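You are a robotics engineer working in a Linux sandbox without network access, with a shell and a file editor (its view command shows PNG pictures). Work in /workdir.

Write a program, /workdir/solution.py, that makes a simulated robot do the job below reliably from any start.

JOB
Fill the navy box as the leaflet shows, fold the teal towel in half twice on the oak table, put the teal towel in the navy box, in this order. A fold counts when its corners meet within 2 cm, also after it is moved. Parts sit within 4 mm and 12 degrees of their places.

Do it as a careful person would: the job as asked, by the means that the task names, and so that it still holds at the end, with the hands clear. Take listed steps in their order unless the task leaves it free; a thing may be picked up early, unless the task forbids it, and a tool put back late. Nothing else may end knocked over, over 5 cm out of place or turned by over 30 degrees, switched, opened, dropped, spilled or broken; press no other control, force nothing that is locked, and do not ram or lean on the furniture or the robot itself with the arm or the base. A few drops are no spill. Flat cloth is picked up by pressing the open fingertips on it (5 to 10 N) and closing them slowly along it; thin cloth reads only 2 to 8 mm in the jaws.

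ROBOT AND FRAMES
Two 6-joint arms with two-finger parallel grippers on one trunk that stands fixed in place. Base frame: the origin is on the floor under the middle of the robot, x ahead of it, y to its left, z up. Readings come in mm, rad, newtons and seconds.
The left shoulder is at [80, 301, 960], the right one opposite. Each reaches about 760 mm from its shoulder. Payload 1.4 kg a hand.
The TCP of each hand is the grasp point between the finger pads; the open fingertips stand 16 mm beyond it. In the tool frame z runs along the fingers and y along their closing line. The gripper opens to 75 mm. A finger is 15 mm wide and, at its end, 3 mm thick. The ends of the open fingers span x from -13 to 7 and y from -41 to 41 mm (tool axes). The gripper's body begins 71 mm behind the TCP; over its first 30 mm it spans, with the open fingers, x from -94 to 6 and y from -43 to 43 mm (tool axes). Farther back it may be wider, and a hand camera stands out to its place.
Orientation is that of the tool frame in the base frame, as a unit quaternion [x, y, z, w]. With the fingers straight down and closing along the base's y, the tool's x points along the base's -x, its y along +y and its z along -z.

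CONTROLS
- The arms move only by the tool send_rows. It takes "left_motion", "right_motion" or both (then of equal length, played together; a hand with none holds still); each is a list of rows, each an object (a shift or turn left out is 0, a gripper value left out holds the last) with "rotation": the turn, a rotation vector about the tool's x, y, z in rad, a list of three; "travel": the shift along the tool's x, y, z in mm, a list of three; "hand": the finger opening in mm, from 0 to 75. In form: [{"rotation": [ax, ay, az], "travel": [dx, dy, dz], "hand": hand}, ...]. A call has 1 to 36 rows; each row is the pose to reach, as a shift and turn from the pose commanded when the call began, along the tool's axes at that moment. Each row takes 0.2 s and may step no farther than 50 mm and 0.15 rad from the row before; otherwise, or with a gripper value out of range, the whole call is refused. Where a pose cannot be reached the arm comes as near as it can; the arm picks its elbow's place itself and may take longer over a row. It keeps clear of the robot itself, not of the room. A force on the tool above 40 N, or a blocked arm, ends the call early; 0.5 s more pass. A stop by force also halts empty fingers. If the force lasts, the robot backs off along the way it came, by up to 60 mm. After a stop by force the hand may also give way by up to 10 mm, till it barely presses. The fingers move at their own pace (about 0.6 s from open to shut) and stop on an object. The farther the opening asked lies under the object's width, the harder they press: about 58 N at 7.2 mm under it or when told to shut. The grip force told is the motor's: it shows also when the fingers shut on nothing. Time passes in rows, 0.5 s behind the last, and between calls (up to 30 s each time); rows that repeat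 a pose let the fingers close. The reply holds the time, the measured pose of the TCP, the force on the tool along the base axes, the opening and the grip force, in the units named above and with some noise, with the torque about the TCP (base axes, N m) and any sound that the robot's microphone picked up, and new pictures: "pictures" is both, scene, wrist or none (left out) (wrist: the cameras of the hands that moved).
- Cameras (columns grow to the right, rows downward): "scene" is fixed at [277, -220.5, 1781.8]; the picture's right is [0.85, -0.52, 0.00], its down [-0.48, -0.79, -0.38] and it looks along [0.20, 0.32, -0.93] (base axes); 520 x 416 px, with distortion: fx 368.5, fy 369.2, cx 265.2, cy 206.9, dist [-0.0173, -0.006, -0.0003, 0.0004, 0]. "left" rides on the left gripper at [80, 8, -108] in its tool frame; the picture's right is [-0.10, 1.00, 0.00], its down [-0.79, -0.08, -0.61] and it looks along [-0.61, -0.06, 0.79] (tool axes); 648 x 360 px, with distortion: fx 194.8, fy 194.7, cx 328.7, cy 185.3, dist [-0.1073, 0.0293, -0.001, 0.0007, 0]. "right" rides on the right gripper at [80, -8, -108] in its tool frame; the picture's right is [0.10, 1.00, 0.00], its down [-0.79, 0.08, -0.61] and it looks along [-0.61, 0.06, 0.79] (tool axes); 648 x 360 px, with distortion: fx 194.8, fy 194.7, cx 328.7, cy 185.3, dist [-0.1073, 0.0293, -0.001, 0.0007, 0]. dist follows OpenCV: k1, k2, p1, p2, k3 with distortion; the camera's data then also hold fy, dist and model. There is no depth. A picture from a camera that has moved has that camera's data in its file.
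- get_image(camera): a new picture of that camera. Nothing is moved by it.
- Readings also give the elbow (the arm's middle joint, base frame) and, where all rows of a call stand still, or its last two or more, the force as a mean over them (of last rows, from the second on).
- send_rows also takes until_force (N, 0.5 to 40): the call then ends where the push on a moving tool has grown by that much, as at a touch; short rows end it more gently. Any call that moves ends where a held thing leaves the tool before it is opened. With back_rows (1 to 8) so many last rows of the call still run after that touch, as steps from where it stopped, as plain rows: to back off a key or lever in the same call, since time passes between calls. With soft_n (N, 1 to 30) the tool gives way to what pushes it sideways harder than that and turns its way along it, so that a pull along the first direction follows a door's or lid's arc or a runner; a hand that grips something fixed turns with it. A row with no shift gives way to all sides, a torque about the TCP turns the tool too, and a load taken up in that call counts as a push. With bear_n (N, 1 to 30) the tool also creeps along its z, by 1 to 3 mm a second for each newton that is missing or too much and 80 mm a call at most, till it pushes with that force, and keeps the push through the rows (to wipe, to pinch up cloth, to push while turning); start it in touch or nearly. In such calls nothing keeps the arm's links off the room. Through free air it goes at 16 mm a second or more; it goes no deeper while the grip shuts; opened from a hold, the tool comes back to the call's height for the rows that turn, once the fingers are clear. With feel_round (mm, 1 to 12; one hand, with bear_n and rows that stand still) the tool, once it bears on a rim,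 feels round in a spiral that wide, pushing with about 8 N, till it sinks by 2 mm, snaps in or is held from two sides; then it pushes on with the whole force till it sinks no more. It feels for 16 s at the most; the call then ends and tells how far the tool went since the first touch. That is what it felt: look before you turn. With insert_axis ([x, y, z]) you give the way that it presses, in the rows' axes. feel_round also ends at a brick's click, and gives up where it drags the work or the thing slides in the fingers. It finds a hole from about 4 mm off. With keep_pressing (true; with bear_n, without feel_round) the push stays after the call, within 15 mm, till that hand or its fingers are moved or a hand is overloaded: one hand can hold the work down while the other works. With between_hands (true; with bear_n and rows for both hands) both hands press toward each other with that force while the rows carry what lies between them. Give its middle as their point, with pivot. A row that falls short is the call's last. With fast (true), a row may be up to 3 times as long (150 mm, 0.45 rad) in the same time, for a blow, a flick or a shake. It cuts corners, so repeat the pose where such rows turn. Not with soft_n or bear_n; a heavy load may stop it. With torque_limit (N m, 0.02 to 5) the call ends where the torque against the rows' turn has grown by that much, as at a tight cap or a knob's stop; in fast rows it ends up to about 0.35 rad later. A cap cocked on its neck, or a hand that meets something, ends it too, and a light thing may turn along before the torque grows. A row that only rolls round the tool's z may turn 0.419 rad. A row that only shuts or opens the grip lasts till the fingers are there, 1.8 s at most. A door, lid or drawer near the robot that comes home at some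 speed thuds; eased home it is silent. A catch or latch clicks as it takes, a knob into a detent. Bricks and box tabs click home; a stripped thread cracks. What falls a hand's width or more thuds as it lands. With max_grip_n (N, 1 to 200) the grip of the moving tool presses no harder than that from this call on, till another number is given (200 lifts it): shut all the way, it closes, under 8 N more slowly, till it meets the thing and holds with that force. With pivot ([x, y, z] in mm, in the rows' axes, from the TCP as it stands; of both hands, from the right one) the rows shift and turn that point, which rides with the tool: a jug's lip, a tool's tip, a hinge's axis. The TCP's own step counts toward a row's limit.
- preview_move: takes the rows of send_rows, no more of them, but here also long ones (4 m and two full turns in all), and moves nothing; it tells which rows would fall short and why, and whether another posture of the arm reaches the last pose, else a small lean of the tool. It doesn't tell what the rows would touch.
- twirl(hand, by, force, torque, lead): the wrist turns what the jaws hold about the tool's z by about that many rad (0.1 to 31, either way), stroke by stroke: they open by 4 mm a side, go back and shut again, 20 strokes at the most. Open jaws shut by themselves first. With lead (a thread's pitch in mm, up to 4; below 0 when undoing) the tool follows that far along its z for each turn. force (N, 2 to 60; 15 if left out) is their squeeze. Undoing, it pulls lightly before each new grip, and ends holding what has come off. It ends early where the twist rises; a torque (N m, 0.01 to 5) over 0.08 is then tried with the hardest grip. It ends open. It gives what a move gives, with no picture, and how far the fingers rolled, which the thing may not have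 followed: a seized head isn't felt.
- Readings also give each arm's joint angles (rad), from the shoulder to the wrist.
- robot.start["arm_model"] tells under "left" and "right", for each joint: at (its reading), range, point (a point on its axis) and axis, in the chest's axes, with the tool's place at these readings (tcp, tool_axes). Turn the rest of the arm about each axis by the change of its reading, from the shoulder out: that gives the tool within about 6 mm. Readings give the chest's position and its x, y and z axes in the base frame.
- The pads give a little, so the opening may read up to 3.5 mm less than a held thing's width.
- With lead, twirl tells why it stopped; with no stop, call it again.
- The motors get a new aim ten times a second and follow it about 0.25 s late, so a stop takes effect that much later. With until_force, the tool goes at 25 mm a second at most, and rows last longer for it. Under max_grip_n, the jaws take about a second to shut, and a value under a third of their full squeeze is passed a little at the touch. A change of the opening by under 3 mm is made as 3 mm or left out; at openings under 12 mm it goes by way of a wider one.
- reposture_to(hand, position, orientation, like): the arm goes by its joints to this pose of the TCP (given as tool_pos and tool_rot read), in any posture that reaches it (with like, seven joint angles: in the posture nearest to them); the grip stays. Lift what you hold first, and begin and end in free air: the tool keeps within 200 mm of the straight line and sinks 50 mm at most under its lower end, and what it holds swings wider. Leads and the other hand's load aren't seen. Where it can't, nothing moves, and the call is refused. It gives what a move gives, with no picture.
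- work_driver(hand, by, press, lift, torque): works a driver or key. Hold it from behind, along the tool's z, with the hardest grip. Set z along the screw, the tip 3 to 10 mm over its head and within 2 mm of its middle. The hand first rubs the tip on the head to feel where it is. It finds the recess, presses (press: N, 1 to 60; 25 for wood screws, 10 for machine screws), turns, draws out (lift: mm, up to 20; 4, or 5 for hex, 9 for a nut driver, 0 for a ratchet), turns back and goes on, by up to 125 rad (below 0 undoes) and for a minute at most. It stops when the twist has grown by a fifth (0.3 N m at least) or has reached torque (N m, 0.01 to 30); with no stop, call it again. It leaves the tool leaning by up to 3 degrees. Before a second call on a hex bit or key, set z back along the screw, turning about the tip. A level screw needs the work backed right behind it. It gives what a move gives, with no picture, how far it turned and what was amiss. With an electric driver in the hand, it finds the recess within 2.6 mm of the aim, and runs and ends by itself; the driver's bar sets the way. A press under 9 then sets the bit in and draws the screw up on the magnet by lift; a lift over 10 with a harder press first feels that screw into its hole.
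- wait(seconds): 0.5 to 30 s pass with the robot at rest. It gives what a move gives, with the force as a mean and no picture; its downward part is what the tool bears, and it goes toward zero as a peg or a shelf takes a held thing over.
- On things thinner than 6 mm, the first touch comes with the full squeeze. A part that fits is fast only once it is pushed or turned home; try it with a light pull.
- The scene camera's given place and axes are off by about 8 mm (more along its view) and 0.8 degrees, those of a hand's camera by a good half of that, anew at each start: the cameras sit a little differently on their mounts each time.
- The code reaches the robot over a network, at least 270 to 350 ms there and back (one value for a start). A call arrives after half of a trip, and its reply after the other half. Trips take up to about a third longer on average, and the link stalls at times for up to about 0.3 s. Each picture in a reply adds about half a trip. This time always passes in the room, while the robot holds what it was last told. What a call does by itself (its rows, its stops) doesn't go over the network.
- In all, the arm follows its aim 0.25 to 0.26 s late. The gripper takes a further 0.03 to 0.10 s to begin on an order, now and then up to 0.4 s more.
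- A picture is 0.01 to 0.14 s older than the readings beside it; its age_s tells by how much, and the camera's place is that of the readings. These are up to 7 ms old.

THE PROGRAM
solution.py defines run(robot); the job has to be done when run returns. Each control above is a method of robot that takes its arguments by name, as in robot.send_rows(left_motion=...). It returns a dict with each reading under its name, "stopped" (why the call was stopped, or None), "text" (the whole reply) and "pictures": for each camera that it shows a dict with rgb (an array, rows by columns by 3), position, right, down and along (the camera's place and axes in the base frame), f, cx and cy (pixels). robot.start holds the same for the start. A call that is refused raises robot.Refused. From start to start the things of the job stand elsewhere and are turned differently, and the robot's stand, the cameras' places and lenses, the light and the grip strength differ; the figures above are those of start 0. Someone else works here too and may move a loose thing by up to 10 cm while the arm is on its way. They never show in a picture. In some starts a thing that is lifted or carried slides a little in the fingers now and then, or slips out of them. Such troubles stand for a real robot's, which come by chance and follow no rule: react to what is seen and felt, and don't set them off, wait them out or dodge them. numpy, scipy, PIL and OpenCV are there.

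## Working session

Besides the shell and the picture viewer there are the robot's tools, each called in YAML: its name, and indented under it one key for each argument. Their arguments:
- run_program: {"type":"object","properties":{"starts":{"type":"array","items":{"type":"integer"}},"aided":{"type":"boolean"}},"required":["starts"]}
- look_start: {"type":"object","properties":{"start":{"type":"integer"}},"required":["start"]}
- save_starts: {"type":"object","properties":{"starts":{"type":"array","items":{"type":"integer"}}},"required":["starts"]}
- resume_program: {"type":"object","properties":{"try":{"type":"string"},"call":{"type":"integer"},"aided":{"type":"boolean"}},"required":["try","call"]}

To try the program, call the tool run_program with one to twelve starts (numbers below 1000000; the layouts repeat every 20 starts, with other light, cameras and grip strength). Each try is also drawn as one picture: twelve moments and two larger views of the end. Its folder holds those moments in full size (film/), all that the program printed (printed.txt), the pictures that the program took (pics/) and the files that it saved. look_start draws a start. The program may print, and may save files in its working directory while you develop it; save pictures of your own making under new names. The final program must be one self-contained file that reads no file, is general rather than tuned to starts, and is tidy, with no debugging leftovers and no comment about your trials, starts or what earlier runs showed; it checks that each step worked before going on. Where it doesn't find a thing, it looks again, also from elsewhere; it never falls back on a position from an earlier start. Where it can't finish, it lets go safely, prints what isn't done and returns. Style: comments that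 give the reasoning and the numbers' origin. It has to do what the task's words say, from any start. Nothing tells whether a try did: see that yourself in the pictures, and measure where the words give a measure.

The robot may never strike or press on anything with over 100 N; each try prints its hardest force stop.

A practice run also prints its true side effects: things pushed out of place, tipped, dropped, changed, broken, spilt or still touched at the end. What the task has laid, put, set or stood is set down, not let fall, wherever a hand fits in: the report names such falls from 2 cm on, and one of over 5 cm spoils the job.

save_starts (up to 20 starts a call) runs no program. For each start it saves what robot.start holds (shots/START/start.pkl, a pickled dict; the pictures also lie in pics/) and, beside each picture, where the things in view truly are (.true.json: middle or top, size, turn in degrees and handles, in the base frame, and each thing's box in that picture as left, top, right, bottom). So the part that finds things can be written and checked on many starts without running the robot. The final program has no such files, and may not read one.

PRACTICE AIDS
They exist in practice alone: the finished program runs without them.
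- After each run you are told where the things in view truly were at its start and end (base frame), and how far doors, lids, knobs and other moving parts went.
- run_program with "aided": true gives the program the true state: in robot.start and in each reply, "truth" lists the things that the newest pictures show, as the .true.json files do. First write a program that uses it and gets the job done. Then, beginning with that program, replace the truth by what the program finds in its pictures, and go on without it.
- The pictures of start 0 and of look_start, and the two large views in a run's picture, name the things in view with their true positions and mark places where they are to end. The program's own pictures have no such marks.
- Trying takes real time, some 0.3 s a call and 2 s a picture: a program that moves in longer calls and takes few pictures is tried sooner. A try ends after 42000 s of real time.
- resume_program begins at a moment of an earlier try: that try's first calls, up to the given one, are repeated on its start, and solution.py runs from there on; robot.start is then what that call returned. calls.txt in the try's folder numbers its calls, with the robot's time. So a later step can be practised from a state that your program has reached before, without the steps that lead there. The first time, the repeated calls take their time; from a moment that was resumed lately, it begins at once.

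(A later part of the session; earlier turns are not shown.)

```bash
cd /workdir && cat src/00_head* src/25_things* src/40_rig*
```

```text
"""Fill the golf gift box as its leaflet shows, fold the towel twice and lay it in the box.

Lengths are in mm and angles in rad, in the robot's base frame.
"""
import itertools
import math
import re
from functools import partial

import cv2
import numpy as np
from scipy import ndimage
from scipy.optimize import least_squares
from scipy.spatial.transform import Rotation


# ---------------------------------------------------------------- the things of the job

# Sizes are the things' own, measured on them; where each one stands is always found anew.
TABLE_Z = 740.0
BALL_R = 21.35  # a golf ball is 42.7 mm across
CUP_R = 18.0    # the round seats for the balls, in the insert and in the block
BALL_SEATED = math.sqrt(BALL_R ** 2 - CUP_R ** 2)  # a seated ball's middle over the rim

TOWEL_SIZE = np.array([280.0, 380.0])
LAYER = 6.0  # the towel's thickness

# The box's frame: origin on the table under its middle, x from the insert to the empty bay.
BOX_SIZE = np.array([330.0, 250.0, 32.0])
BOX_WALL = 4.1
BOX_FLOOR = 6.0
INSERT_TOP = 26.0
INSERT_END = -39.2
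BAY_MIDDLE = np.array([61.0, 0.0, BOX_FLOOR])
# The leaflet: white on the left, yellow in the middle, pink on the right. Its steps are the
# balls, the tees, the pitch repairer (prongs down) and the ball marker.
BALL_CUPS = {"pink": np.array([-73.4, -75.0, INSERT_TOP]),
             "yellow": np.array([-73.4, 0.0, INSERT_TOP]),
             "white": np.array([-73.4, 75.0, INSERT_TOP])}
TEE_HOLES = [np.array([-132.3, y, INSERT_TOP]) for y in (102.9, 71.9, 40.9, 9.9)]
REPAIRER_SLOT = np.array([-132.3, -32.0, INSERT_TOP])
MARKER_SLOT = np.array([-132.3, -87.0, INSERT_TOP])
INSERT_OUTLINE = Outline.joined(
    [Outline.ring(cup, CUP_R, 20) for cup in BALL_CUPS.values()]
    + [Outline.ring(hole, 2.45, 8) for hole in TEE_HOLES]
    + [Outline.oblong(REPAIRER_SLOT, 4.3, 22.5, 4), Outline.oblong(MARKER_SLOT, 4.3, 40.5, 4),
       Outline.line((INSERT_END, -110, INSERT_TOP), (INSERT_END, 110, INSERT_TOP), 20, (-1, 0, 0))])


def box_edges(eye):
    """The box's outline and contrast as seen from `eye` (box frame). A wall shows its foot
    against the table when the eye is outside it, and hides the insert's edge from there."""
    outer, inner = [], [INSERT_OUTLINE]
    for out in np.array([(1.0, 0, 0), (-1, 0, 0), (0, 1, 0), (0, -1, 0)]):
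        half = abs(out @ BOX_SIZE) / 2
        run = np.cross(UP, out) * (BOX_SIZE / 2 - 8)
        middle = out * half + UP * (0 if eye @ out > half else BOX_SIZE[2])
        outer.append(Outline.line(middle - run, middle + run, 14, out))
        middle = out * (half - BOX_WALL) + UP * (BOX_SIZE[2] if eye @ out > half - BOX_WALL else INSERT_TOP)
        if out[0] < 0:
            inner.append(Outline.line(middle - run, middle + run, 14, -out))
        elif out[1]:
            inner.append(Outline.line(middle + [-152, 0, 0], middle + [INSERT_END - 5, 0, 0], 8, -out))
    return assorted((Outline.joined(inner), hole_in_insert), (Outline.joined(outer), rim_of_box))


# The block's frame: origin under its middle, x from the tees to the marker.
BLOCK_SIZE = np.array([250.0, 145.0, 22.0])
BLOCK_TOP = BLOCK_SIZE[2]
BLOCK_CUPS = [np.array([x, 32.7, BLOCK_TOP]) for x in (-75.0, 5.0, 85.0)]
STOCK_TEES = [np.array([x, -37.0, BLOCK_TOP]) for x in (-107.0, -71.3, -35.5, 0.3)]
STOCK_REPAIRER = np.array([48.0, -37.0, BLOCK_TOP])
STOCK_MARKER = np.array([98.5, -37.0, BLOCK_TOP])


def block_edges(eye):
    """The block's cups and upper rim; they look alike from everywhere."""
    return assorted((Outline.joined([Outline.ring(cup, CUP_R, 28) for cup in BLOCK_CUPS]), hole_in_block),
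                    (Outline.oblong(UP * BLOCK_TOP, *BLOCK_SIZE[:2], 12), rim_of(is_wood)))


# One fingertip's edge as the hand's camera sees it: tool axes, y from the finger's pad.
FINGER_EDGE = np.array([[-11.8, 0.1, 8.8], [-4.6, 0.1, 16.8], [5.1, 0.2, 16.2], [6.1, 1.6, 16.0],
                        [5.9, 2.8, 15.4], [6.1, 3.2, 12.2], [5.9, 5.9, -1.6]])
FINGERTIP = np.array([0.0, 0.0, 16.0])


def finger_outline(opening, sign):
    corners = (FINGER_EDGE + [0, opening / 2, 0]) * [1, sign, 1]
    outward = np.array([(0, -1, 0), (0, -1, 0), (1, -1, 0), (1, 1, 0), (0, 1, 0), (0, 1, 0)])
    return Outline.joined([Outline.line(*piece) for piece in zip(
        corners[:-1], corners[1:], (5, 3, 2, 2, 3, 5), outward * [1, sign, 1])])


# ---------------------------------------------------------------- moving the arms

ROW_SHIFT = 38.0  # mm and
ROW_TURN = 0.12   # rad to a row, which leaves room for the lead under the limits of 50 and 0.15
MAX_ROWS = 36
WIDE_OPEN = 75.0
# Dry friction leaves a moving joint about this far behind its aim.
JOINT_LAG = np.array([0.0025, 0.0065, 0.006, 0.0035, 0.002, 0.002])
JOINT_STIFFNESS = np.array([80e3, 80e3, 80e3, 10e3, 10e3, 10e3])  # N mm for each rad off its aim
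SAFE_Z = TABLE_Z + 120  # the TCP's height at which the fingers clear the tees by 2 cm
REACH_MARGIN = 0.06     # rad to spare in every joint


class Trouble(Exception):
    """A step that could not be done; the text says which."""


def paced(path, speed):
    """Poses, a row apart, along path(share). The pace builds up and dies down over two rows,
    as the soft joints would swing after a sudden start."""
    shares = np.linspace(0, 1, 41)
    poses = [path(share) for share in shares]
    steps = np.array([a.twist_to(b) for a, b in zip(poses, poses[1:])])
    cost = np.r_[0, np.cumsum(np.maximum(np.linalg.norm(steps[:, :3], axis=1) / ROW_TURN,
                                         np.linalg.norm(steps[:, 3:], axis=1) / speed) + 1e-9)]
    pace = np.ones(math.ceil(cost[-1]) + (cost[-1] > 1))
    if len(pace) > 2:
        pace[[0, -1]] = 0.5
    return [path(share) for share in np.interp(np.cumsum(pace) / pace.sum() * cost[-1], cost, shares)]


def holding(point, R, at):
    """The tool pose with axes R that brings its own point `at` to a point."""
    return Pose(point - R @ at, R)


class Arm:
    """One arm. Its methods take true poses; a row is what the joints should then read."""

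    def __init__(self, rig, side):
        self.rig, self.side = rig, side
        self.halted()
        self.adrift = False
        self.barred = []  # joint angles that the robot would not go to, for its own body

    def halted(self):
        """A stop has set the aim to about where the arm is."""
        self.aim = forward(self.side, self.joints)[0]
        self.wanted, self.lead = self.joints, np.zeros(6)
        self.droop = np.zeros(6)  # the twist by which the aim must lie off to bear a load
        self.push = 0.0           # N that the fingertips are to press down with
        self.adrift = True

    def _reading(self, name):
        return self.rig.reply[f"{self.side}_{name}"]

    @property
    def joints(self):
        return joints_of(self.side, self._reading("joint angles"))

    @property
    def pose(self):
        return self.rig.survey.tool(self.side, self.joints)

    @property
    def opening(self):
        return float(self._reading("gripper_width"))

    @property
    def force(self):
        return np.array(self.rig.reply.get(f"{self.side}_mean force", self._reading("ft_force")))

    def bearing(self, point):
        x, y, _ = point - SHOULDER[self.side]
        return math.atan2(y, x)

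    def slack(self, pose):
        q = self.rig.survey.joints_for(self.side, pose)
        return min(joint_slack(q), stand_gap(self.side, q) / 100, *(norm(q - bar) - 0.15 for bar in self.barred))

    def eased(self, pose, about=FINGERTIP, margin=REACH_MARGIN):
        """The pose, leant away from or toward the arm's foot no farther than its reach needs."""
        point = pose @ about
        axis = unit(np.cross(point - SHOULDER[self.side], UP))
        tried = []
        for angle in sorted(np.arange(-30, 65) * 0.02, key=abs):
            leant = holding(point, turn(axis * angle) @ pose.R, about)
            tried.append((self.slack(leant), leant))
            if tried[-1][0] >= margin:
                break
        return max(tried, key=lambda option: option[0])[1]

    def row(self, pose):
        q = self.rig.survey.joints_for(self.side, pose)
        if joint_slack(q) < -0.02:
            raise Trouble(f"the {self.side} arm cannot reach {np.round(pose.p)}")
        return q

    def line(self, q0, q1, speed=ROW_SHIFT):
        """Rows along a straight line."""
        start, end = forward(self.side, q0)[0], forward(self.side, q1)[0]
        rows = [inverse(self.side, pose) for pose in paced(lambda share: start.blend(end, share), speed)]
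        return rows if min(map(joint_slack, rows)) > -0.022 else self.swing(q0, q1, speed)

    def swing(self, q0, q1, speed=ROW_SHIFT):
        """Rows round the arm's foot: bearing, distance, height and the wrist's joints change
        evenly. Unlike a straight line, this stays within reach and within the joints' ranges."""
        side = self.side
        p0, p1 = ((forward(side, q)[0].p - SHOULDER[side]) @ about_z(q[0]) for q in (q0, q1))

        def path(share):
            q = q0 + (q1 - q0) * share
            by_joints = forward(side, q)[0]
            even = Pose(SHOULDER[side] + about_z(q[0]) @ (p0 + (p1 - p0) * share), by_joints.R)
            return by_joints.blend(even, np.clip(joint_slack(inverse(side, even)) / 0.04 + 0.5, 0, 1))

        return [inverse(side, pose) for pose in paced(path, speed)]

    def route(self, pose, height=SAFE_Z):
        """Rows up to a height, round to above a pose and down to it."""
        now = self.rig.survey.tool(self.side, self.wanted)
        rows = [self.wanted]
        if now.p[2] < height - 5:
            rows += self.line(rows[-1], self.row(self.eased(now.at_height(height))))
        if pose.p[2] < height - 5:
            rows += self.swing(rows[-1], self.row(self.eased(pose.at_height(height))))
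            return rows[1:] + self.line(rows[-1], self.row(pose), 25)
        return rows[1:] + self.swing(rows[-1], self.row(pose))

    def aim_for(self, q):
        """The pose to ask for: each joint is led by its lag, the way it is going, and by as
        much as it yields under the push. Merely aiming lower would make the soft wrist skid."""
        self.lead = np.clip(self.lead + (q - self.wanted) * 10, -JOINT_LAG, JOINT_LAG)
        self.wanted = q
        tool, points, axes = forward(self.side, q)
        levers = np.cross(axes, tool @ FINGERTIP - points)[:, 2]
        return forward(self.side, q + self.lead - self.push * levers / JOINT_STIFFNESS)[0].nudged(self.droop)

    def play(self, rows, opening=None, **options):
        return self.rig.play({self: (rows, opening)}, **options)

    def move(self, pose, speed=ROW_SHIFT, opening=None):
        return self.play(self.line(self.wanted, self.row(self.eased(pose, margin=0.0)), speed), opening)

    def travel(self, pose, opening=None, height=SAFE_Z):
        self.droop = np.zeros(6)
        whole = self.play(self.route(pose, height), opening)
        if whole and self.adrift:
            self.anchor()
        return whole

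    def grip(self, opening, **options):
        """Work the fingers. The lead is taken back, or the joints would creep on toward it."""
        self.lead = np.zeros(6)
        return self.play([self.wanted], opening, **options)

    def anchor(self):
        """Rows count from the last aim, which a stop leaves unknown by some millimetres.
        A move by the joints to where the arm already is sets it anew."""
        q = self.joints
        aim = forward(self.side, q)[0]
        try:
            self.rig.reply = self.rig.robot.reposture_to(
                hand=self.side, position=aim.p.tolist(), like=list(self._reading("joint angles")),
                orientation=Rotation.from_matrix(aim.R).as_quat().tolist())
        except self.rig.robot.Refused:
            return
        self.aim, self.wanted, self.lead, self.adrift = aim, q, np.zeros(6), False

    def settle(self, pose, within, back=0.0):
        """In free air: if the TCP has missed its place, aim off by as much. Friction holds a
        joint that is to turn back, so for fine work the hand comes down again from `back`."""
        miss = self.pose.twist_to(pose)
        if norm(miss[3:]) > within:
            self.droop = self.droop + miss
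            high, low = self.row(self.eased(pose.raised(back), margin=0.0)), self.wanted
            self.play([high, high] + self.line(high, low, 5))

    def approach(self, pose, speed, within=2.0):
        """Lower the open fingers round a thing. Tells whether they got there freely: closing on
        something that they stand on would wedge them with great force."""
        if not self.move(pose, speed) or self.force[2] > 4 and self.pose.p[2] > pose.p[2] + 3:
            return False
        if norm(self.pose.p - pose.p) < 9:
            self.settle(pose, within, 9)
        return norm(self.pose.p - pose.p) < 4.5

    def set_down(self):
        """Lower what the fingers hold till it touches, let go and rise."""
        if self._reading("finger_force") > 5:
            self.droop = np.zeros(6)
            low = self.row(self.eased(self.pose.at_height(TABLE_Z + 18)))
            self.play(self.line(self.wanted, low, 5), 0, until_force=8)
            self.grip(min(self.opening + 24, WIDE_OPEN))
            self.move(self.pose.raised(60), 15)

    def needs(self, view, seen):
        """A point or pose in a picture just taken, as this arm's readings need it."""
        return self.pose @ view.tool.inv() @ seen

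    def look(self):
        return self.rig.look(self.side)


class Rig:
    """The robot, its last reply and what has been learnt about its errors."""

    def __init__(self, robot):
        self.robot = robot
        self.reply = robot.start
        self.survey = Survey()
        self.left, self.right = Arm(self, "left"), Arm(self, "right")
        self.arms = {"left": self.left, "right": self.right}

    def play(self, tracks, **options):
        """Send each arm its rows and its opening, one number or one to a row. The shorter
        track waits at its end. Tells whether all rows were run."""
        steps, last = [], {arm: arm.aim for arm in tracks}
        for k in range(max(len(rows) for rows, _ in tracks.values())):
            aims = {arm: arm.aim_for(rows[min(k, len(rows) - 1)]) for arm, (rows, _) in tracks.items()}
            twists = [last[arm].twist_to(aims[arm]) for arm in tracks]
            pieces = 1 + int(max(max(norm(t[:3]) / 0.145, norm(t[3:]) / 48) for t in twists))
            steps += [(k, {arm: last[arm].blend(aims[arm], (n + 1) / pieces) for arm in tracks})
                      for n in range(pieces)]
            last = aims
        for first in range(0, len(steps), MAX_ROWS):
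            chunk = steps[first:first + MAX_ROWS]
            motions = {}
            for arm, (_, opening) in tracks.items():
                rows = motions[f"{arm.side}_motion"] = []
                for k, aims in chunk:
                    step = arm.aim.inv() @ aims[arm]
                    rows.append({"rotation": turn_vector(step.R).tolist(), "travel": step.p.tolist()})
                    if opening is not None:
                        rows[-1]["hand"] = float(np.ravel(opening)[min(k, np.size(opening) - 1)])
                arm.aim = chunk[-1][1][arm]
            self.reply = self.robot.send_rows(**motions, **options)
            for arm in tracks:
                if re.search(f"{arm.side} hand out of reach.*robot's body", self.reply["text"]):
                    arm.barred.append(arm.joints)
            if self.reply["stopped"] or "out of reach" in self.reply["text"]:
                # A stop holds both arms where they are, also one that had no rows.
                for arm in self.arms.values() if self.reply["stopped"] else tracks:
                    arm.halted()
                return False
        return True

    def look(self, name):
        view = View(name, self.robot.get_image(camera=name)["pictures"][name])
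        if name != "scene":
            view.joints, view.opening = self.arms[name].joints, self.arms[name].opening
        return self.survey.place(view)
```

```bash
cd /workdir && cat src/50_bench* src/60_balls*
```

```text
# ---------------------------------------------------------------- keeping track of the table

def box_distance(points, pose, low, high):
    """Distance of points from a box that spans low to high in the frame of a pose."""
    local = pose.inv() @ points
    return np.linalg.norm(np.maximum(np.maximum(low - local, local - high), 0), axis=-1)


def hand_spheres(opening):
    """Spheres round the upper fingers, the gripper's body and the camera: x, y, z, radius."""
    fingers = [(x, sign * (opening / 2 + radius / 2), z, radius) for sign in (1, -1)
               for x, z, radius in ((-1, 8, 8), (-7, -12, 13), (-16, -42, 20))]
    body = [(x, y, -90, 22) for x in (-15, -72) for y in (-22, 22)]
    return np.array(fingers + body + [(88, 0, -118, 26)], float)


class Bench:
    """Where the things stand, kept up to date from the pictures, and how to get at them."""

    def __init__(self, robot):
        self.rig = Rig(robot)
        self.survey = self.rig.survey
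        self.marks = {}    # the box and the block
        self.balls = {}    # each ball's middle
        self.towel = None  # the open towel's pose
        self.filler = self.fetcher = None  # the arm on the box's side, and the other

    @property
    def box(self):
        return self.marks["box"].pose

    @property
    def block(self):
        return self.marks["block"].pose

    def raised_hand(self, arm, bearing, distance):
        """A pose 22 cm over the table, from which the hand's camera overlooks much of it."""
        return arm.eased(Pose(SHOULDER[arm.side] + about_z(bearing) @ [distance, 0, 0], hand_axes(bearing, 0.25)))

    def park(self, *arms, bearing=1.0):
        """Fold arms back to their own sides, out of each other's way and the scene camera's."""
        tracks = {}
        for arm in arms or self.rig.arms.values():
            pose = self.raised_hand(arm, bearing if arm.side == "left" else -bearing, 270)
            if norm(arm.pose.p - pose.p) > 40:
                tracks[arm] = (arm.route(pose), None)
        if tracks:
            self.rig.play(tracks)

    def make_way_for(self, arm):
        other = self.rig.right if arm is self.rig.left else self.rig.left
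        self.park(other)

    def overviews(self):
        """Pictures of the whole table, from ever other places."""
        self.park()
        yield self.rig.look("scene")
        self.park(bearing=0.0)
        yield self.rig.look("scene")
        for arm, outward in ((self.rig.left, 1), (self.rig.right, -1)):
            self.make_way_for(arm)
            for bearing in (0.0, -0.6, 0.6):
                arm.travel(self.raised_hand(arm, bearing * outward, 380), WIDE_OPEN)
                yield arm.look()

    def search(self, finders):
        """Run finders (by the name of their thing) over the overviews until each has a result."""
        found = {}
        for view in self.overviews():
            results = {name: find(view) for name, find in finders.items() if name not in found}
            found.update({name: result for name, result in results.items() if result is not None})
            if len(found) == len(finders):
                return found
        raise Trouble("cannot find the " + " or the ".join(name for name in finders if name not in found))

    def over(self, arm, point, height, heading=0.0, lean=0.0):
        """A pose from which the camera has a point in clear view, short of the fingertips.
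        The heading counts from the arm's bearing."""
        R = hand_axes(arm.bearing(point) + heading, lean)
        sight = np.array([15.0, 0.0, height])
        return arm.eased(holding(point, R, sight), sight)

    def look_round(self):
        """Find all things, then learn each arm's errors from the thing on its side."""
        finders = {"box": find_box, "block": find_block, "towel": lambda view: find_towel(view, TOWEL_SIZE)}
        found = self.search(finders)
        self.towel = found["towel"]
        box_is_left = found["box"].p[1] > found["block"].p[1]
        self.filler, self.fetcher = (self.rig.left, self.rig.right)[::1 if box_is_left else -1]
        self.calibrate(self.filler, "box", found["box"] @ [-90, 0, INSERT_TOP])
        self.calibrate(self.fetcher, "block", found["block"] @ [0, 0, BLOCK_TOP])
        # The scene camera sees both things, which ties the two arms into one frame.
        self.park()
        view = self.rig.look("scene")
        for mark in self.marks.values():
            sighting = mark.spot(view, 60)
            if sighting:
                self.survey.learn(view, mark, *sighting)
        found = self.search({"towel": finders["towel"],
                             **{colour: partial(find_ball, colour=colour) for colour in BALL_CUPS}})
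        self.towel = found.pop("towel")
        self.balls = {colour: self.resting(ball, view.pose.p) for colour, ball in found.items()}

    def resting(self, ball, eye):
        """A ball's distance is hard to see; so move it along the line of sight to where it rests."""
        height = TABLE_Z + BALL_R + LAYER * within(self.towel.inv() @ ball, 0, TOWEL_SIZE)
        if within(self.box.inv() @ ball, 0, BOX_SIZE[:2]):
            on_insert = (self.box.inv() @ ball)[0] < INSERT_END
            height = TABLE_Z + BALL_R + (INSERT_TOP if on_insert else BOX_FLOOR)
        for cup in [self.block @ cup for cup in BLOCK_CUPS] + [self.box @ cup for cup in BALL_CUPS.values()]:
            if norm((ball - cup)[:2]) < 22:
                height = cup[2] + BALL_SEATED
        return eye + (ball - eye) * (height - eye[2]) / (ball - eye)[2]

    def calibrate(self, arm, name, point):
        """Look at a landmark with the wrist turned several ways, so that the joints' errors can
        be told apart; until then the hand may be off by 5 cm, and stays high. Then look at the
        fingers against the towel."""
        edges, find = LANDMARKS[name]
        self.make_way_for(arm)
        for height, heading, lean in ((190, 0.0, 0.0), (160, 0.9, 0.1), (160, -0.9, 0.1), (190, 0.0, 0.55)):
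            arm.travel(self.over(arm, point, height, heading, lean), WIDE_OPEN)
            view = arm.look()
            pose = None if name in self.marks else find(view)
            mark = Landmark(edges, pose) if pose else self.marks.get(name)
            sighting = mark and mark.spot(view, 36, 4 if self.survey.count(arm.side) < 3 else 2)
            if sighting:
                self.marks[name] = mark
                self.survey.learn(view, mark, *sighting)
        if self.survey.count(arm.side) < 2:
            raise Trouble(f"the {arm.side} hand's camera cannot make out the {name}")
        found, side = [], np.sign(point[1] - self.towel.p[1])
        for x, y, heading in ((-60, 60, 0.0), (-50, 20, 0.3), (-80, 40, -0.3), (-30, 0, 0.0),
                              (0, 100, 0.0), (-20, 110, 0.3), (10, 80, -0.3)):
            pose = self.over(arm, self.towel @ [x, y * side, 0], 75, heading, 0.0)
            if arm.slack(pose) < REACH_MARGIN:
                continue
            arm.travel(pose, WIDE_OPEN, TABLE_Z + 75)
            view = arm.look()
            found += self.survey.sight_fingers(view)
            sighting = self.marks[name].spot(view, 16, 2)
            if sighting:
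                self.survey.learn(view, self.marks[name], *sighting)
            if len(found) == 2:
                break
        if found:
            self.survey.shift_camera(arm.side, np.mean(found, 0))

    def watch(self, arm, name):
        """Look at the box or the block from where the arm is. Gives the picture and the thing's
        pose as this arm's readings need it, or None if it is not in sight."""
        view, mark = arm.look(), self.marks[name]
        balls = self.balls.values()
        sighting = mark.spot(view, balls=balls) or mark.spot(view, 24, balls=balls)
        if not sighting:
            pose = LANDMARKS[name][1](view)
            mark = pose and self.landmark(name, pose)
            sighting = mark and mark.spot(view, 16, balls=balls)
            if not sighting:
                return view, None
        found = view.pose @ sighting[0].inv()
        # The arms are known to 3 mm; if the thing is farther off, it has been moved.
        shift = self.marks[name].pose.twist_to(found)
        if norm(shift[3:5]) > 6 or abs(shift[2]) > 0.03:
            mark = self.landmark(name, found)
        self.marks[name] = mark
        self.survey.learn(view, mark, *sighting)
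        return view, arm.needs(view, mark.pose)

    def find_again(self, name):
        """Seek the box or the block in the overviews. They are good to a centimetre, so what
        was known before holds if they agree with it."""
        pose = self.search({name: LANDMARKS[name][1]})[name]
        if norm((pose.p - self.marks[name].pose.p)[:2]) > 20:
            self.marks[name] = self.landmark(name, pose)

    def landmark(self, name, pose):
        """A fresh landmark that stands level, on the table or on the towel."""
        on_cloth = name == "block" and within(self.towel.inv() @ pose.p, 0, TOWEL_SIZE)
        level = Pose(pose.p, about_z(pose.yaw)).at_height(TABLE_Z + LAYER * on_cloth)
        return Landmark(LANDMARKS[name][0], level, Landmark.ON_CLOTH if on_cloth else Landmark.ON_TABLE)

    def visit(self, arm, name, pose_for, opening=None, height=SAFE_Z):
        """Go to a pose that depends on where the box or the block stands, and follow the thing
        if it has been moved. Gives what watch gives, or None twice where the way was cut short."""
        self.make_way_for(arm)
        for _ in range(4):
            before = self.marks[name].pose
            if not arm.travel(pose_for(before), opening, height):
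                return None, None
            view, here = self.watch(arm, name)
            if here is None:
                self.find_again(name)
            elif norm(here.p - before.p) < 12:
                return view, here
        raise Trouble(f"lost sight of the {name}")

    def room(self, pose, opening, but=None):
        """The least distance of the hand from the box, the block and the balls but one."""
        spheres = hand_spheres(opening)
        points = pose @ spheres[:, :3]
        gaps = [points[:, 2] - TABLE_Z,
                box_distance(points, self.box, BOX_SIZE * [-0.5, -0.5, 0], BOX_SIZE * [0.5, 0.5, 0.6]),
                box_distance(points, self.box, np.array([-140, -110, 0]), np.array([-125, 110, 78])),
                box_distance(points, self.block, BLOCK_SIZE * [-0.5, -0.5, 0], BLOCK_SIZE * [0.5, 0.5, 0.7]),
                box_distance(points, self.block, np.array([-116, -57, 0]), np.array([102, -17, 78]))]
        gaps += [np.linalg.norm(points - ball, axis=1) - BALL_R
                 for colour, ball in self.balls.items() if colour != but]
        return float((np.array(gaps) - spheres[:, 3]).min())


LANDMARKS = {"box": (box_edges, find_box), "block": (block_edges, find_block)}


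# ---------------------------------------------------------------- the balls

# A ball is held near the fingertips, which then stay 3 mm over the rim of a cup.
BALL_IN_HAND = np.array([-1.0, 0.0, 8.5])
BALL_OPENING = 64.0
BALL_GRIP = 40.0  # N


def ball_axes(arm, middle, room=lambda pose: 20.0):
    """The tool axes that take a ball most nearly from above and with most room, and their
    cost; None if it is out of reach."""
    best = (math.inf, None)
    for lean in np.radians(sorted(range(-32, 58, 4), key=abs)):
        for heading in np.radians([0, 15, -15, 30, -30, 50, -50, 70, -70, 90, -90]):
            cost = abs(lean) + 0.1 * abs(heading)
            R = hand_axes(arm.bearing(middle) + heading, lean)
            pose = holding(middle, R, BALL_IN_HAND)
            if cost < best[0] and min(arm.slack(pose), arm.slack(pose.raised(45))) > REACH_MARGIN:
                cost += max(0, 8 - room(pose)) * 0.08
                if cost < best[0]:
                    best = (cost, R)
    return best


class Balls:
    """Brings the balls to their cups. What the filling arm cannot reach, the other arm hands
    over by way of a cup of the block."""

    def __init__(self, bench):
        self.bench = bench

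    def axes(self, arm, colour, middle):
        return ball_axes(arm, middle, partial(self.bench.room, opening=BALL_OPENING, but=colour))

    def lies_in(self, colour, cup):
        return norm((self.bench.balls[colour] - cup)[:2]) < 16

    def free_block_cups(self):
        return [cup for cup in BLOCK_CUPS
                if not any(self.lies_in(colour, self.bench.block @ cup) for colour in self.bench.balls)]

    def look_again(self, arm, colour):
        """Update a ball's place: from the hand if it is still about, else from the overviews.
        Gives the place as this arm's readings need it, if the hand saw it."""
        bench, ball = self.bench, self.bench.balls[colour]
        in_block = any(self.lies_in(colour, bench.block @ cup) for cup in BLOCK_CUPS)
        view, block = bench.watch(arm, "block") if in_block else (arm.look(), None)
        found = find_ball(view, colour, ball, 45)
        if found is None:
            found = find_ball(view, colour, np.r_[ball[:2], TABLE_Z + BALL_R], 150)
        if found is None:
            bench.balls.update(bench.search({colour: partial(find_ball, colour=colour)}))
            return None
        bench.balls[colour] = bench.resting(found, view.pose.p)
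        # Without a landmark, the arm's own height is less sure than the ball's distance.
        return arm.needs(view, found if block is None else bench.balls[colour])

    def held(self, arm):
        return 36 < arm.opening < 47

    def pick(self, arm, colour):
        bench = self.bench
        bench.make_way_for(arm)
        middle = bench.balls[colour]
        R = self.axes(arm, colour, middle)[1]
        if R is None:
            raise Trouble(f"the {colour} ball lies out of reach")
        arm.travel(holding(middle, R, BALL_IN_HAND).raised(48), BALL_OPENING)
        found = self.look_again(arm, colour)
        if found is None or norm(found - middle) > 18:
            return False
        grasp = holding(found, R, BALL_IN_HAND)
        arm.move(grasp.raised(32), 12)
        found = self.look_again(arm, colour)
        if found is None or norm(found - middle) > 22:
            return False
        # A leaning finger reaches lower with its front corner, so it stays that much higher.
        grasp = holding(found, R, BALL_IN_HAND).raised(5 * norm(R[:2, 2]))
        if arm.approach(arm.eased(grasp, BALL_IN_HAND, 0.0), 8, 3.0):
            arm.grip(0, max_grip_n=BALL_GRIP)
            if self.held(arm) and arm.move(grasp.raised(30), 12) and self.held(arm):
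                return True
        arm.move(grasp.raised(45), 15, BALL_OPENING)
        return False

    def put(self, arm, colour, name, cup):
        """Set the held ball into a cup of the box or the block."""
        bench = self.bench
        seat = cup + UP * BALL_SEATED

        def pose_for(thing):
            R = self.axes(arm, colour, thing @ seat)[1]
            if R is None:
                raise Trouble(f"the {name} stands out of reach")
            return holding(thing @ seat, R, BALL_IN_HAND)

        view, here = bench.visit(arm, name, lambda thing: pose_for(thing).raised(55), 0, SAFE_Z + 10)
        if here is not None and self.held(arm):
            # The ball may have slid in the fingers; the picture tells where it is now.
            seen = find_ball(view, colour, view.tool @ BALL_IN_HAND, 12)
            slid = np.zeros(3) if seen is None else seen - view.tool @ BALL_IN_HAND
            rest = holding(here @ seat - slid, arm.pose.R, BALL_IN_HAND)
            rest = arm.eased(rest, BALL_IN_HAND)
            arm.play(arm.line(arm.wanted, arm.row(rest.raised(10)), 14)
                     + arm.line(arm.row(rest.raised(10)), arm.row(rest.raised(1)), 4))
            arm.grip(58)
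            arm.move(rest.raised(55), 18, 58)
        elif self.held(arm):
            return self.put(arm, colour, name, cup)
        else:
            arm.grip(BALL_OPENING)
        bench.balls[colour] = bench.marks[name].pose @ seat
        self.look_again(arm, colour)

    def stow(self, colour):
        """One go at setting a ball in an outer cup of the block, where it is out of the way."""
        cups = [cup for cup in self.free_block_cups() if norm(cup - BLOCK_CUPS[1]) > 1]
        if cups and self.pick(self.bench.fetcher, colour):
            self.put(self.bench.fetcher, colour, "block", cups[0])

    def box(self, colour):
        bench, cup = self.bench, BALL_CUPS[colour]
        for _ in range(9):
            if self.lies_in(colour, bench.box @ cup):
                return
            own, other = (self.axes(arm, colour, bench.balls[colour])[0] for arm in (bench.filler, bench.fetcher))
            relayed = any(self.lies_in(colour, bench.block @ seat) for seat in BLOCK_CUPS)
            if own < math.inf and (relayed or own < max(other, 0.7)):
                if self.pick(bench.filler, colour):
                    self.put(bench.filler, colour, "box", cup)
            else:
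                relay = min(self.free_block_cups(), key=lambda seat: sum(
                    ball_axes(arm, bench.block @ seat)[0] for arm in (bench.filler, bench.fetcher)))
                if self.pick(bench.fetcher, colour):
                    self.put(bench.fetcher, colour, "block", relay)
        raise Trouble(f"the {colour} ball is not in its cup")
```

```bash
cd /workdir && cat src/65_parts* src/70_block*
```

```text
# ---------------------------------------------------------------- tees, repairer and marker

FLOOR = 6.0  # the height of the holes' floors, alike in the block and in the insert
PART_OPENING = 26.0
TEE_LENGTH = 70.0


class Part:
    """A part with its hole in the block and in the box. A flat one is held by its faces.
    Its key point is its top; that of the marker, a disc, is its middle."""

    def __init__(self, name, stock, slot, length, flat, disc=False):
        self.name, self.stock, self.slot, self.length, self.flat, self.disc = name, stock, slot, length, flat, disc
        self.width = 4.0 if flat else 12.0
        # The pads take the upper 17 mm of a part; that leaves them 5 mm over the insert.
        self.in_hand = np.array([-1.5, 0.0, 21.0 if disc else -1.0])

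    def key(self, hole):
        return np.array([hole[0], hole[1], FLOOR + (self.length / 2 if self.disc else self.length)])

    def axes(self, arm, block, box):
        """The cost and the tool axes (block frame, box frame) for taking and placing it; None
        if there are none. To stay upright, all but the disc need one and the same lean."""
        def ways(thing, hole):
            point = thing @ self.key(hole)
            headings = np.radians([90, -90]) if self.flat else arm.bearing(point) - thing.yaw + np.radians([0, 30, -30])
            for lean in np.radians([0, -6, 6, -12, 12, -18, 18, 24, 30, 36]):
                for heading in headings:
                    pose = holding(point, thing.R @ hand_axes(heading, lean), self.in_hand)
                    if min(arm.slack(pose), arm.slack(pose.raised(35))) > REACH_MARGIN:
                        yield heading, lean

        # A flat part turned about is as good, but left as it stood if that costs little.
        options = [((abs(take[1]) + abs(place[1])) / 2 + 0.2 * (self.flat and take[0] != place[0]), take, place)
                   for take, place in itertools.product(ways(block, self.stock), ways(box, self.slot))
                   if self.disc or take[1] == place[1]]
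        if not options:
            return math.inf, None, None
        cost, take, place = min(options, key=lambda option: option[0])
        return cost, hand_axes(*take), hand_axes(*place)


# The farthest tee goes first: the fingers' slanting backs would meet one that stood beyond.
PARTS = [Part(f"tee {k + 1}", stock, hole, TEE_LENGTH, False)
         for k, (stock, hole) in enumerate(zip(STOCK_TEES[::-1], TEE_HOLES))]
PARTS += [Part("pitch repairer", STOCK_REPAIRER, REPAIRER_SLOT, 72.0, True),
          Part("ball marker", STOCK_MARKER, MARKER_SLOT, 40.0, True, disc=True)]


def tee_head(view, near, reach):
    """The middle of a tee's top face, within reach of a point at its height, or None. Seen from
    above, the head is a disc 12 mm wide that is much redder than what lies round it."""
    spots = near - UP * 2 + grid(reach, 0.5)
    disc, ring = np.vstack([circle(2, 5), circle(4.5, 12)]), circle(8, 16)
    inner, outer = (view.colours(view.project(spots[:, None] + offsets @ facing(view, near)))
                    for offsets in (disc, ring))
    inner, outer = (np.log((rgb[..., 0] + 4) / (rgb[..., 1] + 4)) for rgb in (inner, outer))
    score = np.minimum(inner, 0.8).mean(1) - np.clip(outer, 0.25, 0.8).mean(1)
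    best = (score > score.max() - 0.015) & (np.linalg.norm(spots - spots[score.argmax()], axis=1) < 5)
    return spots[best].mean(0) + UP * 2 if score.max() > 0.18 else None


def tee_tip(view, top, tip):
    """Follow a held tee's shaft over the insert to its end. Gives that pixel, or None."""
    start, end = view.project([top, tip])
    along = unit(end - start) * view.scale(tip)
    side = np.array([-along[1], along[0]])
    # A strip of the picture round the supposed tip, in steps of 0.2 mm, with the shaft lengthwise.
    ahead, aside = np.arange(-26, 32, 0.2), np.arange(-14, 14.1, 0.2)
    strip = view.colours(end + ahead[:, None, None] * along + aside[:, None] * side)
    ground = is_green(strip)
    if ground.mean() < 0.3:
        return None
    red, green, _ = channels(strip)
    # The first measure is zero on the insert, lit or shaded, and in a hole; the second is zero
    # on the tee (its green is 0.6 of its red), so that a lit side does not shift the outline.
    orange = red - np.median(red[ground] / green[ground]) * green
    cover = 1 - (green - 0.6 * red) / np.median((green - 0.6 * red)[ground])
    # The end has 10 mm of shaft behind it and none ahead of it or beside it.
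    behind, front = (ndimage.uniform_filter(orange, (size, 20), origin=(origin, 0), mode="nearest")
                     for size, origin in ((51, 25), (21, -10)))
    beside = np.maximum(np.roll(behind, 28, 1), np.roll(behind, -28, 1))
    score = (behind - front - beside)[60:-25, 28:-28]
    row, column = np.add(np.unravel_index(score.argmax(), score.shape), (60, 28))
    profile = orange[row - 30:row + 20, column - 5:column + 6].mean(1)
    if score.max() < 12 or profile[-1] > profile[:12].mean() / 2:
        return None
    across = np.median(cover[row - 50:row - 10, column - 28:column + 29], 0)
    middle = aside[column - 28:column + 29][across > across.max() / 2].mean()
    last = row - 30 + np.flatnonzero(profile > profile[:12].mean() / 2)[-1]
    return end + ahead[last] * along + middle * side


def tip_in_hand(view, top, tip):
    """A tee swivels on its head between the pads. Gives its tip anew, in the tool's frame."""
    pixel = tee_tip(view, *(view.tool @ [top, tip]))
    if pixel is None:
        return tip
    ray, head = view.rays(pixel), view.tool @ top - view.pose.p
    beyond = math.sqrt(max(norm(tip - top) ** 2 - norm(np.cross(ray, head)) ** 2, 0))
    return view.tool.inv() @ (view.pose.p + ray * (ray @ head + beyond))


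class Parts:
    """Moves the small parts from the block to their holes in the insert."""

    # Where a flat part is tried if it does not go in: across its slot, then also along it.
    NUDGES = [(0, 0), (0, 0), (0.9, 0), (-0.9, 0), (0, 1.5), (0, -1.5), (1.8, 0), (-1.8, 0),
              (0.9, 2), (-0.9, -2), (0.9, -2), (-0.9, 2), (0, 3.5), (0, -3.5), (2.7, 0), (-2.7, 0)]

    def __init__(self, bench):
        self.bench = bench
        self.arm = bench.filler

    def held(self, part):
        return max(part.width - 4, 1.0) < self.arm.opening < part.width + 2

    def take(self, part):
        """Draw a part from the block. Gives its two ends in the tool's frame, or None."""
        bench, arm = self.bench, self.arm

        def above(block):
            R = part.axes(arm, block, bench.box)[1]
            if R is None:
                raise Trouble(f"the {part.name} stands out of reach")
            return block @ holding(part.key(part.stock), R, part.in_hand).raised(32)

        view, here = bench.visit(arm, "block", above, PART_OPENING, SAFE_Z + 10)
        if here is None:
            return None
        R, key = above(here).R, part.key(part.stock)
        # A tee leans in its hole, so that its head may be 5 mm off, or far more after a slip.
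        # It is sighted until it shows midway between the fingers, which then hide none of it.
        for _ in range(0 if part.flat else 3):
            head = tee_head(view, bench.block @ key, 8)
            head = tee_head(view, bench.block @ key, 22) if head is None else head
            if head is None:
                return None
            key = bench.block.inv() @ head
            if abs((view.tool.inv() @ head)[1]) < 4:
                break
            arm.move(holding(here @ key, R, part.in_hand).raised(32), 8)
            view, seen = bench.watch(arm, "block")
            here = seen or here
        grasp = holding(here @ key, R, part.in_hand)
        if arm.approach(grasp, 8):
            # A leaning tee jams if it is pushed farther over, so it is righted as it is drawn.
            righting = here.R @ (part.key(part.stock) - key) * 0.7
            ends = arm.pose.inv() @ np.array([here @ key, here @ [*part.stock[:2], FLOOR] - righting])
            ends[:, 1] = 0  # the pads bring it into their middle plane
            arm.grip(0, max_grip_n=200)
            if self.held(part) and self.draw_out(grasp.shifted(righting)) and self.held(part):
                return ends
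            if self.held(part):
                arm.move(grasp, 3)
        arm.grip(PART_OPENING)
        arm.move(grasp.raised(35), 12)
        return None

    def draw_out(self, grasp):
        """Tells whether the part came free. If it jams, the arm sags under the block's 5 N."""
        arm = self.arm
        for height, speed in ((2, 4), (18, 5), (35, 10)):
            pose = grasp.raised(height)
            if not arm.move(pose, speed) or arm.force[2] < -2.2 and arm.pose.p[2] < pose.p[2] - 6:
                return False
        return True

    def insert(self, part, ends):
        """Find the hole by pecking: the part is lowered, and lifted again where it meets the
        insert, so that it is never dragged. Tells whether it went home."""
        bench, arm = self.bench, self.arm
        top, tip = ends

        def above(box):
            R = part.axes(arm, bench.block, box)[2]
            if R is None:
                raise Trouble("the box stands out of reach")
            return holding(box @ part.slot, box.R @ R, lowest(R)).raised(16)

        def lowest(R):
            return top - R.T @ UP * part.length / 2 if part.disc else tip

        view, here = bench.visit(arm, "box", above, 0, TABLE_Z + 100 + part.length)
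        if here is None:
            return False
        R = above(here).R
        tip = lowest(R) if part.flat else tip_in_hand(view, top, tip)
        offset = np.zeros(3)  # where the hand lands, less where it is sent
        for across, along in self.NUDGES:
            if not self.held(part):
                return False
            askew = np.cross(R @ unit(tip - top), -UP)
            if not part.flat and norm(askew) > 0.025:
                R = arm.eased(holding(bench.box @ part.slot, turn(askew) @ R, tip), tip).R
            nudge = np.array([across, along, 0]) * (1 if part.flat else 0.6)
            entry = holding(bench.box @ (part.slot + nudge) - offset, R, tip)
            if self.peck(entry, tip):
                return True
            view, here = bench.watch(arm, "box")
            if here is None:
                return False
            # The part now stands on the insert, so the picture tells exactly where its end is.
            landed = (view.tool @ tip - entry @ tip) * [1, 1, 0]
            offset = landed if norm(landed - offset) < 5 else offset
            pixel = None if part.flat else tee_tip(view, *(view.tool @ [top, tip]))
            end = view.tool @ tip if pixel is None else view.on_level(pixel, TABLE_Z + INSERT_TOP)
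            tip = view.tool.inv() @ np.r_[end[:2], TABLE_Z + INSERT_TOP]
        return False

    def peck(self, entry, tip):
        """Lower a part's tip through the entry, as long as it goes freely. Tells whether it is home.

        Friction and play leave the hand a millimetre or two off, according to the way each joint
        last moved. So every joint backs off first, and comes in the way that it will go down:
        then each peck lands off by the same amount, which can be allowed for."""
        arm = self.arm
        high, low, deep = (arm.row(entry.raised(height)) for height in (14, 4, -5))
        back = low - np.where(deep >= high, 1, -1) * np.maximum(np.abs(low - high), 0.014)
        lift = arm.row(arm.pose.raised(max(0, (entry.raised(10) @ tip - arm.pose @ tip)[2])))
        rows = arm.line(arm.wanted, lift, 8) + [back, back] + arm.line(back, low, 6) + [low]
        arm.play(rows + arm.line(low, deep, 3))
        # It goes on in stages, as the wrist would buckle under a part that stands on the rim.
        for depth, further in ((5, 11), (11, INSERT_TOP - FLOOR)):
            if (entry @ tip - arm.pose @ tip)[2] < depth - 2.5 or arm.force[2] > 4.5:
                return False
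            arm.move(entry.raised(-further), 4)
        return (entry @ tip - arm.pose @ tip)[2] > 14

    def box(self, part):
        arm = self.arm
        for _ in range(5):
            ends = self.take(part)
            if ends is None:
                continue
            if not self.insert(part, ends):
                break
            arm.grip(PART_OPENING)
            arm.move(arm.pose.raised(35), 14)
            return
        raise Trouble(f"the {part.name} is not in its place")


# ---------------------------------------------------------------- the block

class Carrier:
    """No arm reaches both the block and the box. So one arm carries the block to the open
    towel, where the other reaches it, and puts it back when it is empty."""

    OPENING = 44.0  # one finger in the middle cup, the other outside: 22 mm of wood between

    def __init__(self, bench):
        self.bench = bench
        self.home = None  # where the block stood before it was first taken

    @property
    def arm(self):
        return self.bench.fetcher

    def grasp(self, *places):
        """The lean needed to hold the block at all these places, and the tool's pose on it."""
        for lean in np.radians([0, 6, -6, 12, 18, 24]):
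            grasp = holding(np.array([2.0 + 8 * lean, 59.0, 9.5]), hand_axes(0, lean), FINGERTIP)
            if all(self.arm.slack((place @ grasp).raised(lift)) > REACH_MARGIN + 0.03
                   for place in places for lift in (0, 45)):
                return abs(lean), grasp
        return math.inf, None

    def effort(self, place):
        """How hard it is to empty the block at this place."""
        bench = self.bench
        costs = [part.axes(bench.filler, place, bench.box)[0] for part in (PARTS[5], PARTS[4], PARTS[0])]
        return sum(costs) / 2 if max(costs) == math.inf else sum(costs) / 2 + min(
            sum(ball_axes(arm, place @ cup)[0] for arm in (bench.filler, bench.fetcher)) for cup in BLOCK_CUPS[:2]) / 2

    def balls_in_way(self, goal):
        """The balls that the block would strike on its way, and one that fills its middle cup."""
        block = self.bench.block

        def in_way(ball):
            if within(block.inv() @ ball, 0, BLOCK_SIZE[:2]):
                return norm((ball - block @ BLOCK_CUPS[1])[:2]) < 16
            return any(box_distance(ball, block.blend(goal, share), -BLOCK_SIZE / 2, BLOCK_SIZE * [0.5, 0.5, 3])
                       < BALL_R + 6 for share in np.linspace(0.1, 1, 10))

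        return [colour for colour, ball in self.bench.balls.items() if in_way(ball)]

    def station(self):
        """The best place for the block: well on the towel and clear of the box."""
        bench = self.bench
        corners = BLOCK_SIZE * [[0.5, 0.5, 0], [0.5, -0.5, 0], [-0.5, 0.5, 0], [-0.5, -0.5, 0]]
        best = (math.inf, None)
        for swing in np.radians([0, -20, 20, -40, 40]):
            for x in (0, -25, 25, -50, -75, -95):
                for y in np.arange(-100, 101, 25):
                    place = Pose(bench.towel @ [x, y, LAYER], about_z(bench.box.yaw + swing))
                    cost = 0.3 * abs(swing) + 0.003 * abs(x + 25) + 0.5 * len(self.balls_in_way(place))
                    if cost < best[0] and np.abs(bench.box.inv() @ (place @ corners))[:, 1].min() > BOX_SIZE[1] / 2 + 30:
                        cost += self.grasp(bench.block, place)[0]
                        if cost < best[0]:
                            best = min(best, (cost + self.effort(place), place), key=lambda option: option[0])
        if best[1] is None:
            raise Trouble("no place for the block is within reach of both arms")
        return best[1]

    def held(self):
        return 19 < self.arm.opening < 30

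    def carry(self, goal):
        """One go at carrying the block; wherever it ends, it is set down and let go."""
        bench, arm = self.bench, self.arm

        def above(block):
            grasp = self.grasp(block, goal)[1]
            if grasp is None:
                raise Trouble("the block stands out of reach")
            return (block @ grasp).raised(45)

        _, here = bench.visit(arm, "block", above, self.OPENING)
        if here is None:
            return
        self.home = self.home or bench.block
        taken = above(here).raised(-45)
        arm.move(taken.raised(20), 14)
        arm.settle(taken.raised(20), 1.5, 9)
        if not arm.approach(taken, 5, 2.5):
            arm.move(taken.raised(45), 12)
            return
        arm.grip(0, max_grip_n=200)
        # It is carried just clear of the towel's edge, so that a slip does no harm.
        start, hold = bench.block, arm.pose.inv() @ here
        reached = start
        for share in (0, 0, 0.3, 0.65, 1):
            pose = start.blend(goal, share).at_height(TABLE_Z + 19) @ hold.inv()
            if not (self.held() and arm.move(pose, 22 if share else 7, 0)):
                break
            reached = start.blend(goal, share)
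            arm.settle(pose, 3.0)
            hold = self.in_hand(hold)
        else:
            arm.move(goal.raised(7) @ hold.inv(), 6)
            arm.settle(goal.raised(7) @ hold.inv(), 3.0)
        if self.held():
            # As the table takes the weight, the droop goes out of the arm. Wood on wood strikes
            # hard, so this is done at 12 mm a second.
            reached = bench.landmark("block", arm.pose @ hold).pose
            arm.droop = np.zeros(6)
            arm.play(arm.line(inverse(arm.side, arm.aim), arm.row(reached @ hold.inv()), 2.5), 0)
        arm.droop = np.zeros(6)
        arm.grip(self.OPENING)
        arm.move(arm.pose.raised(45), 12)
        bench.marks["block"] = bench.landmark("block", reached)
        for colour, ball in bench.balls.items():
            if within(start.inv() @ ball, 0, BLOCK_SIZE[:2]):
                bench.balls[colour] = bench.block @ (start.inv() @ ball)
        if bench.watch(arm, "block")[1] is None:
            bench.find_again("block")

    def in_hand(self, hold):
        """The block tips a little in the fingers; see how it now hangs from the tool."""
        view = self.arm.look()
        sighting = Landmark(block_edges, view.tool @ hold).spot(view, 6, 3)
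        return view.tool.inv() @ view.pose @ sighting[0].inv() if sighting else hold

    def move_to(self, goal, close_enough):
        for _ in range(7):
            in_way = self.balls_in_way(goal)
            if in_way:
                Balls(self.bench).stow(in_way[0])
                continue
            self.carry(goal)
            gap = self.bench.block.twist_to(goal)
            if norm(gap[3:5]) < close_enough and abs(gap[2]) < 0.12:
                return
        raise Trouble("the block could not be carried")

    def needed(self):
        return self.effort(self.bench.block) > 1.5

    def bring(self):
        self.move_to(self.station(), 15)

    def put_aside(self, bed):
        """Take the block off the towel, to its home or beyond: the hands need 5 cm between it
        and the towel's end, where that is to be folded."""
        bench = self.bench
        home = self.home or bench.block
        lack = TOWEL_SIZE[1] / 2 + 50 - (bed.inv() @ home @ (BLOCK_SIZE * grid(1, 1) / 2))[:, 1].min()
        places = [home.shifted(bed.R @ [x, share * max(lack, 0), 0]) for share in (1, 0.6, 0) for x in (0, -25, -50)]
        place = next((place for place in places if self.grasp(bench.block, place)[1]), home)
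        if norm(place.p - bench.block.p) > 15:
            self.move_to(place, 15)

    def put_back(self):
        if self.home is not None:
            self.move_to(self.home, 12)
```

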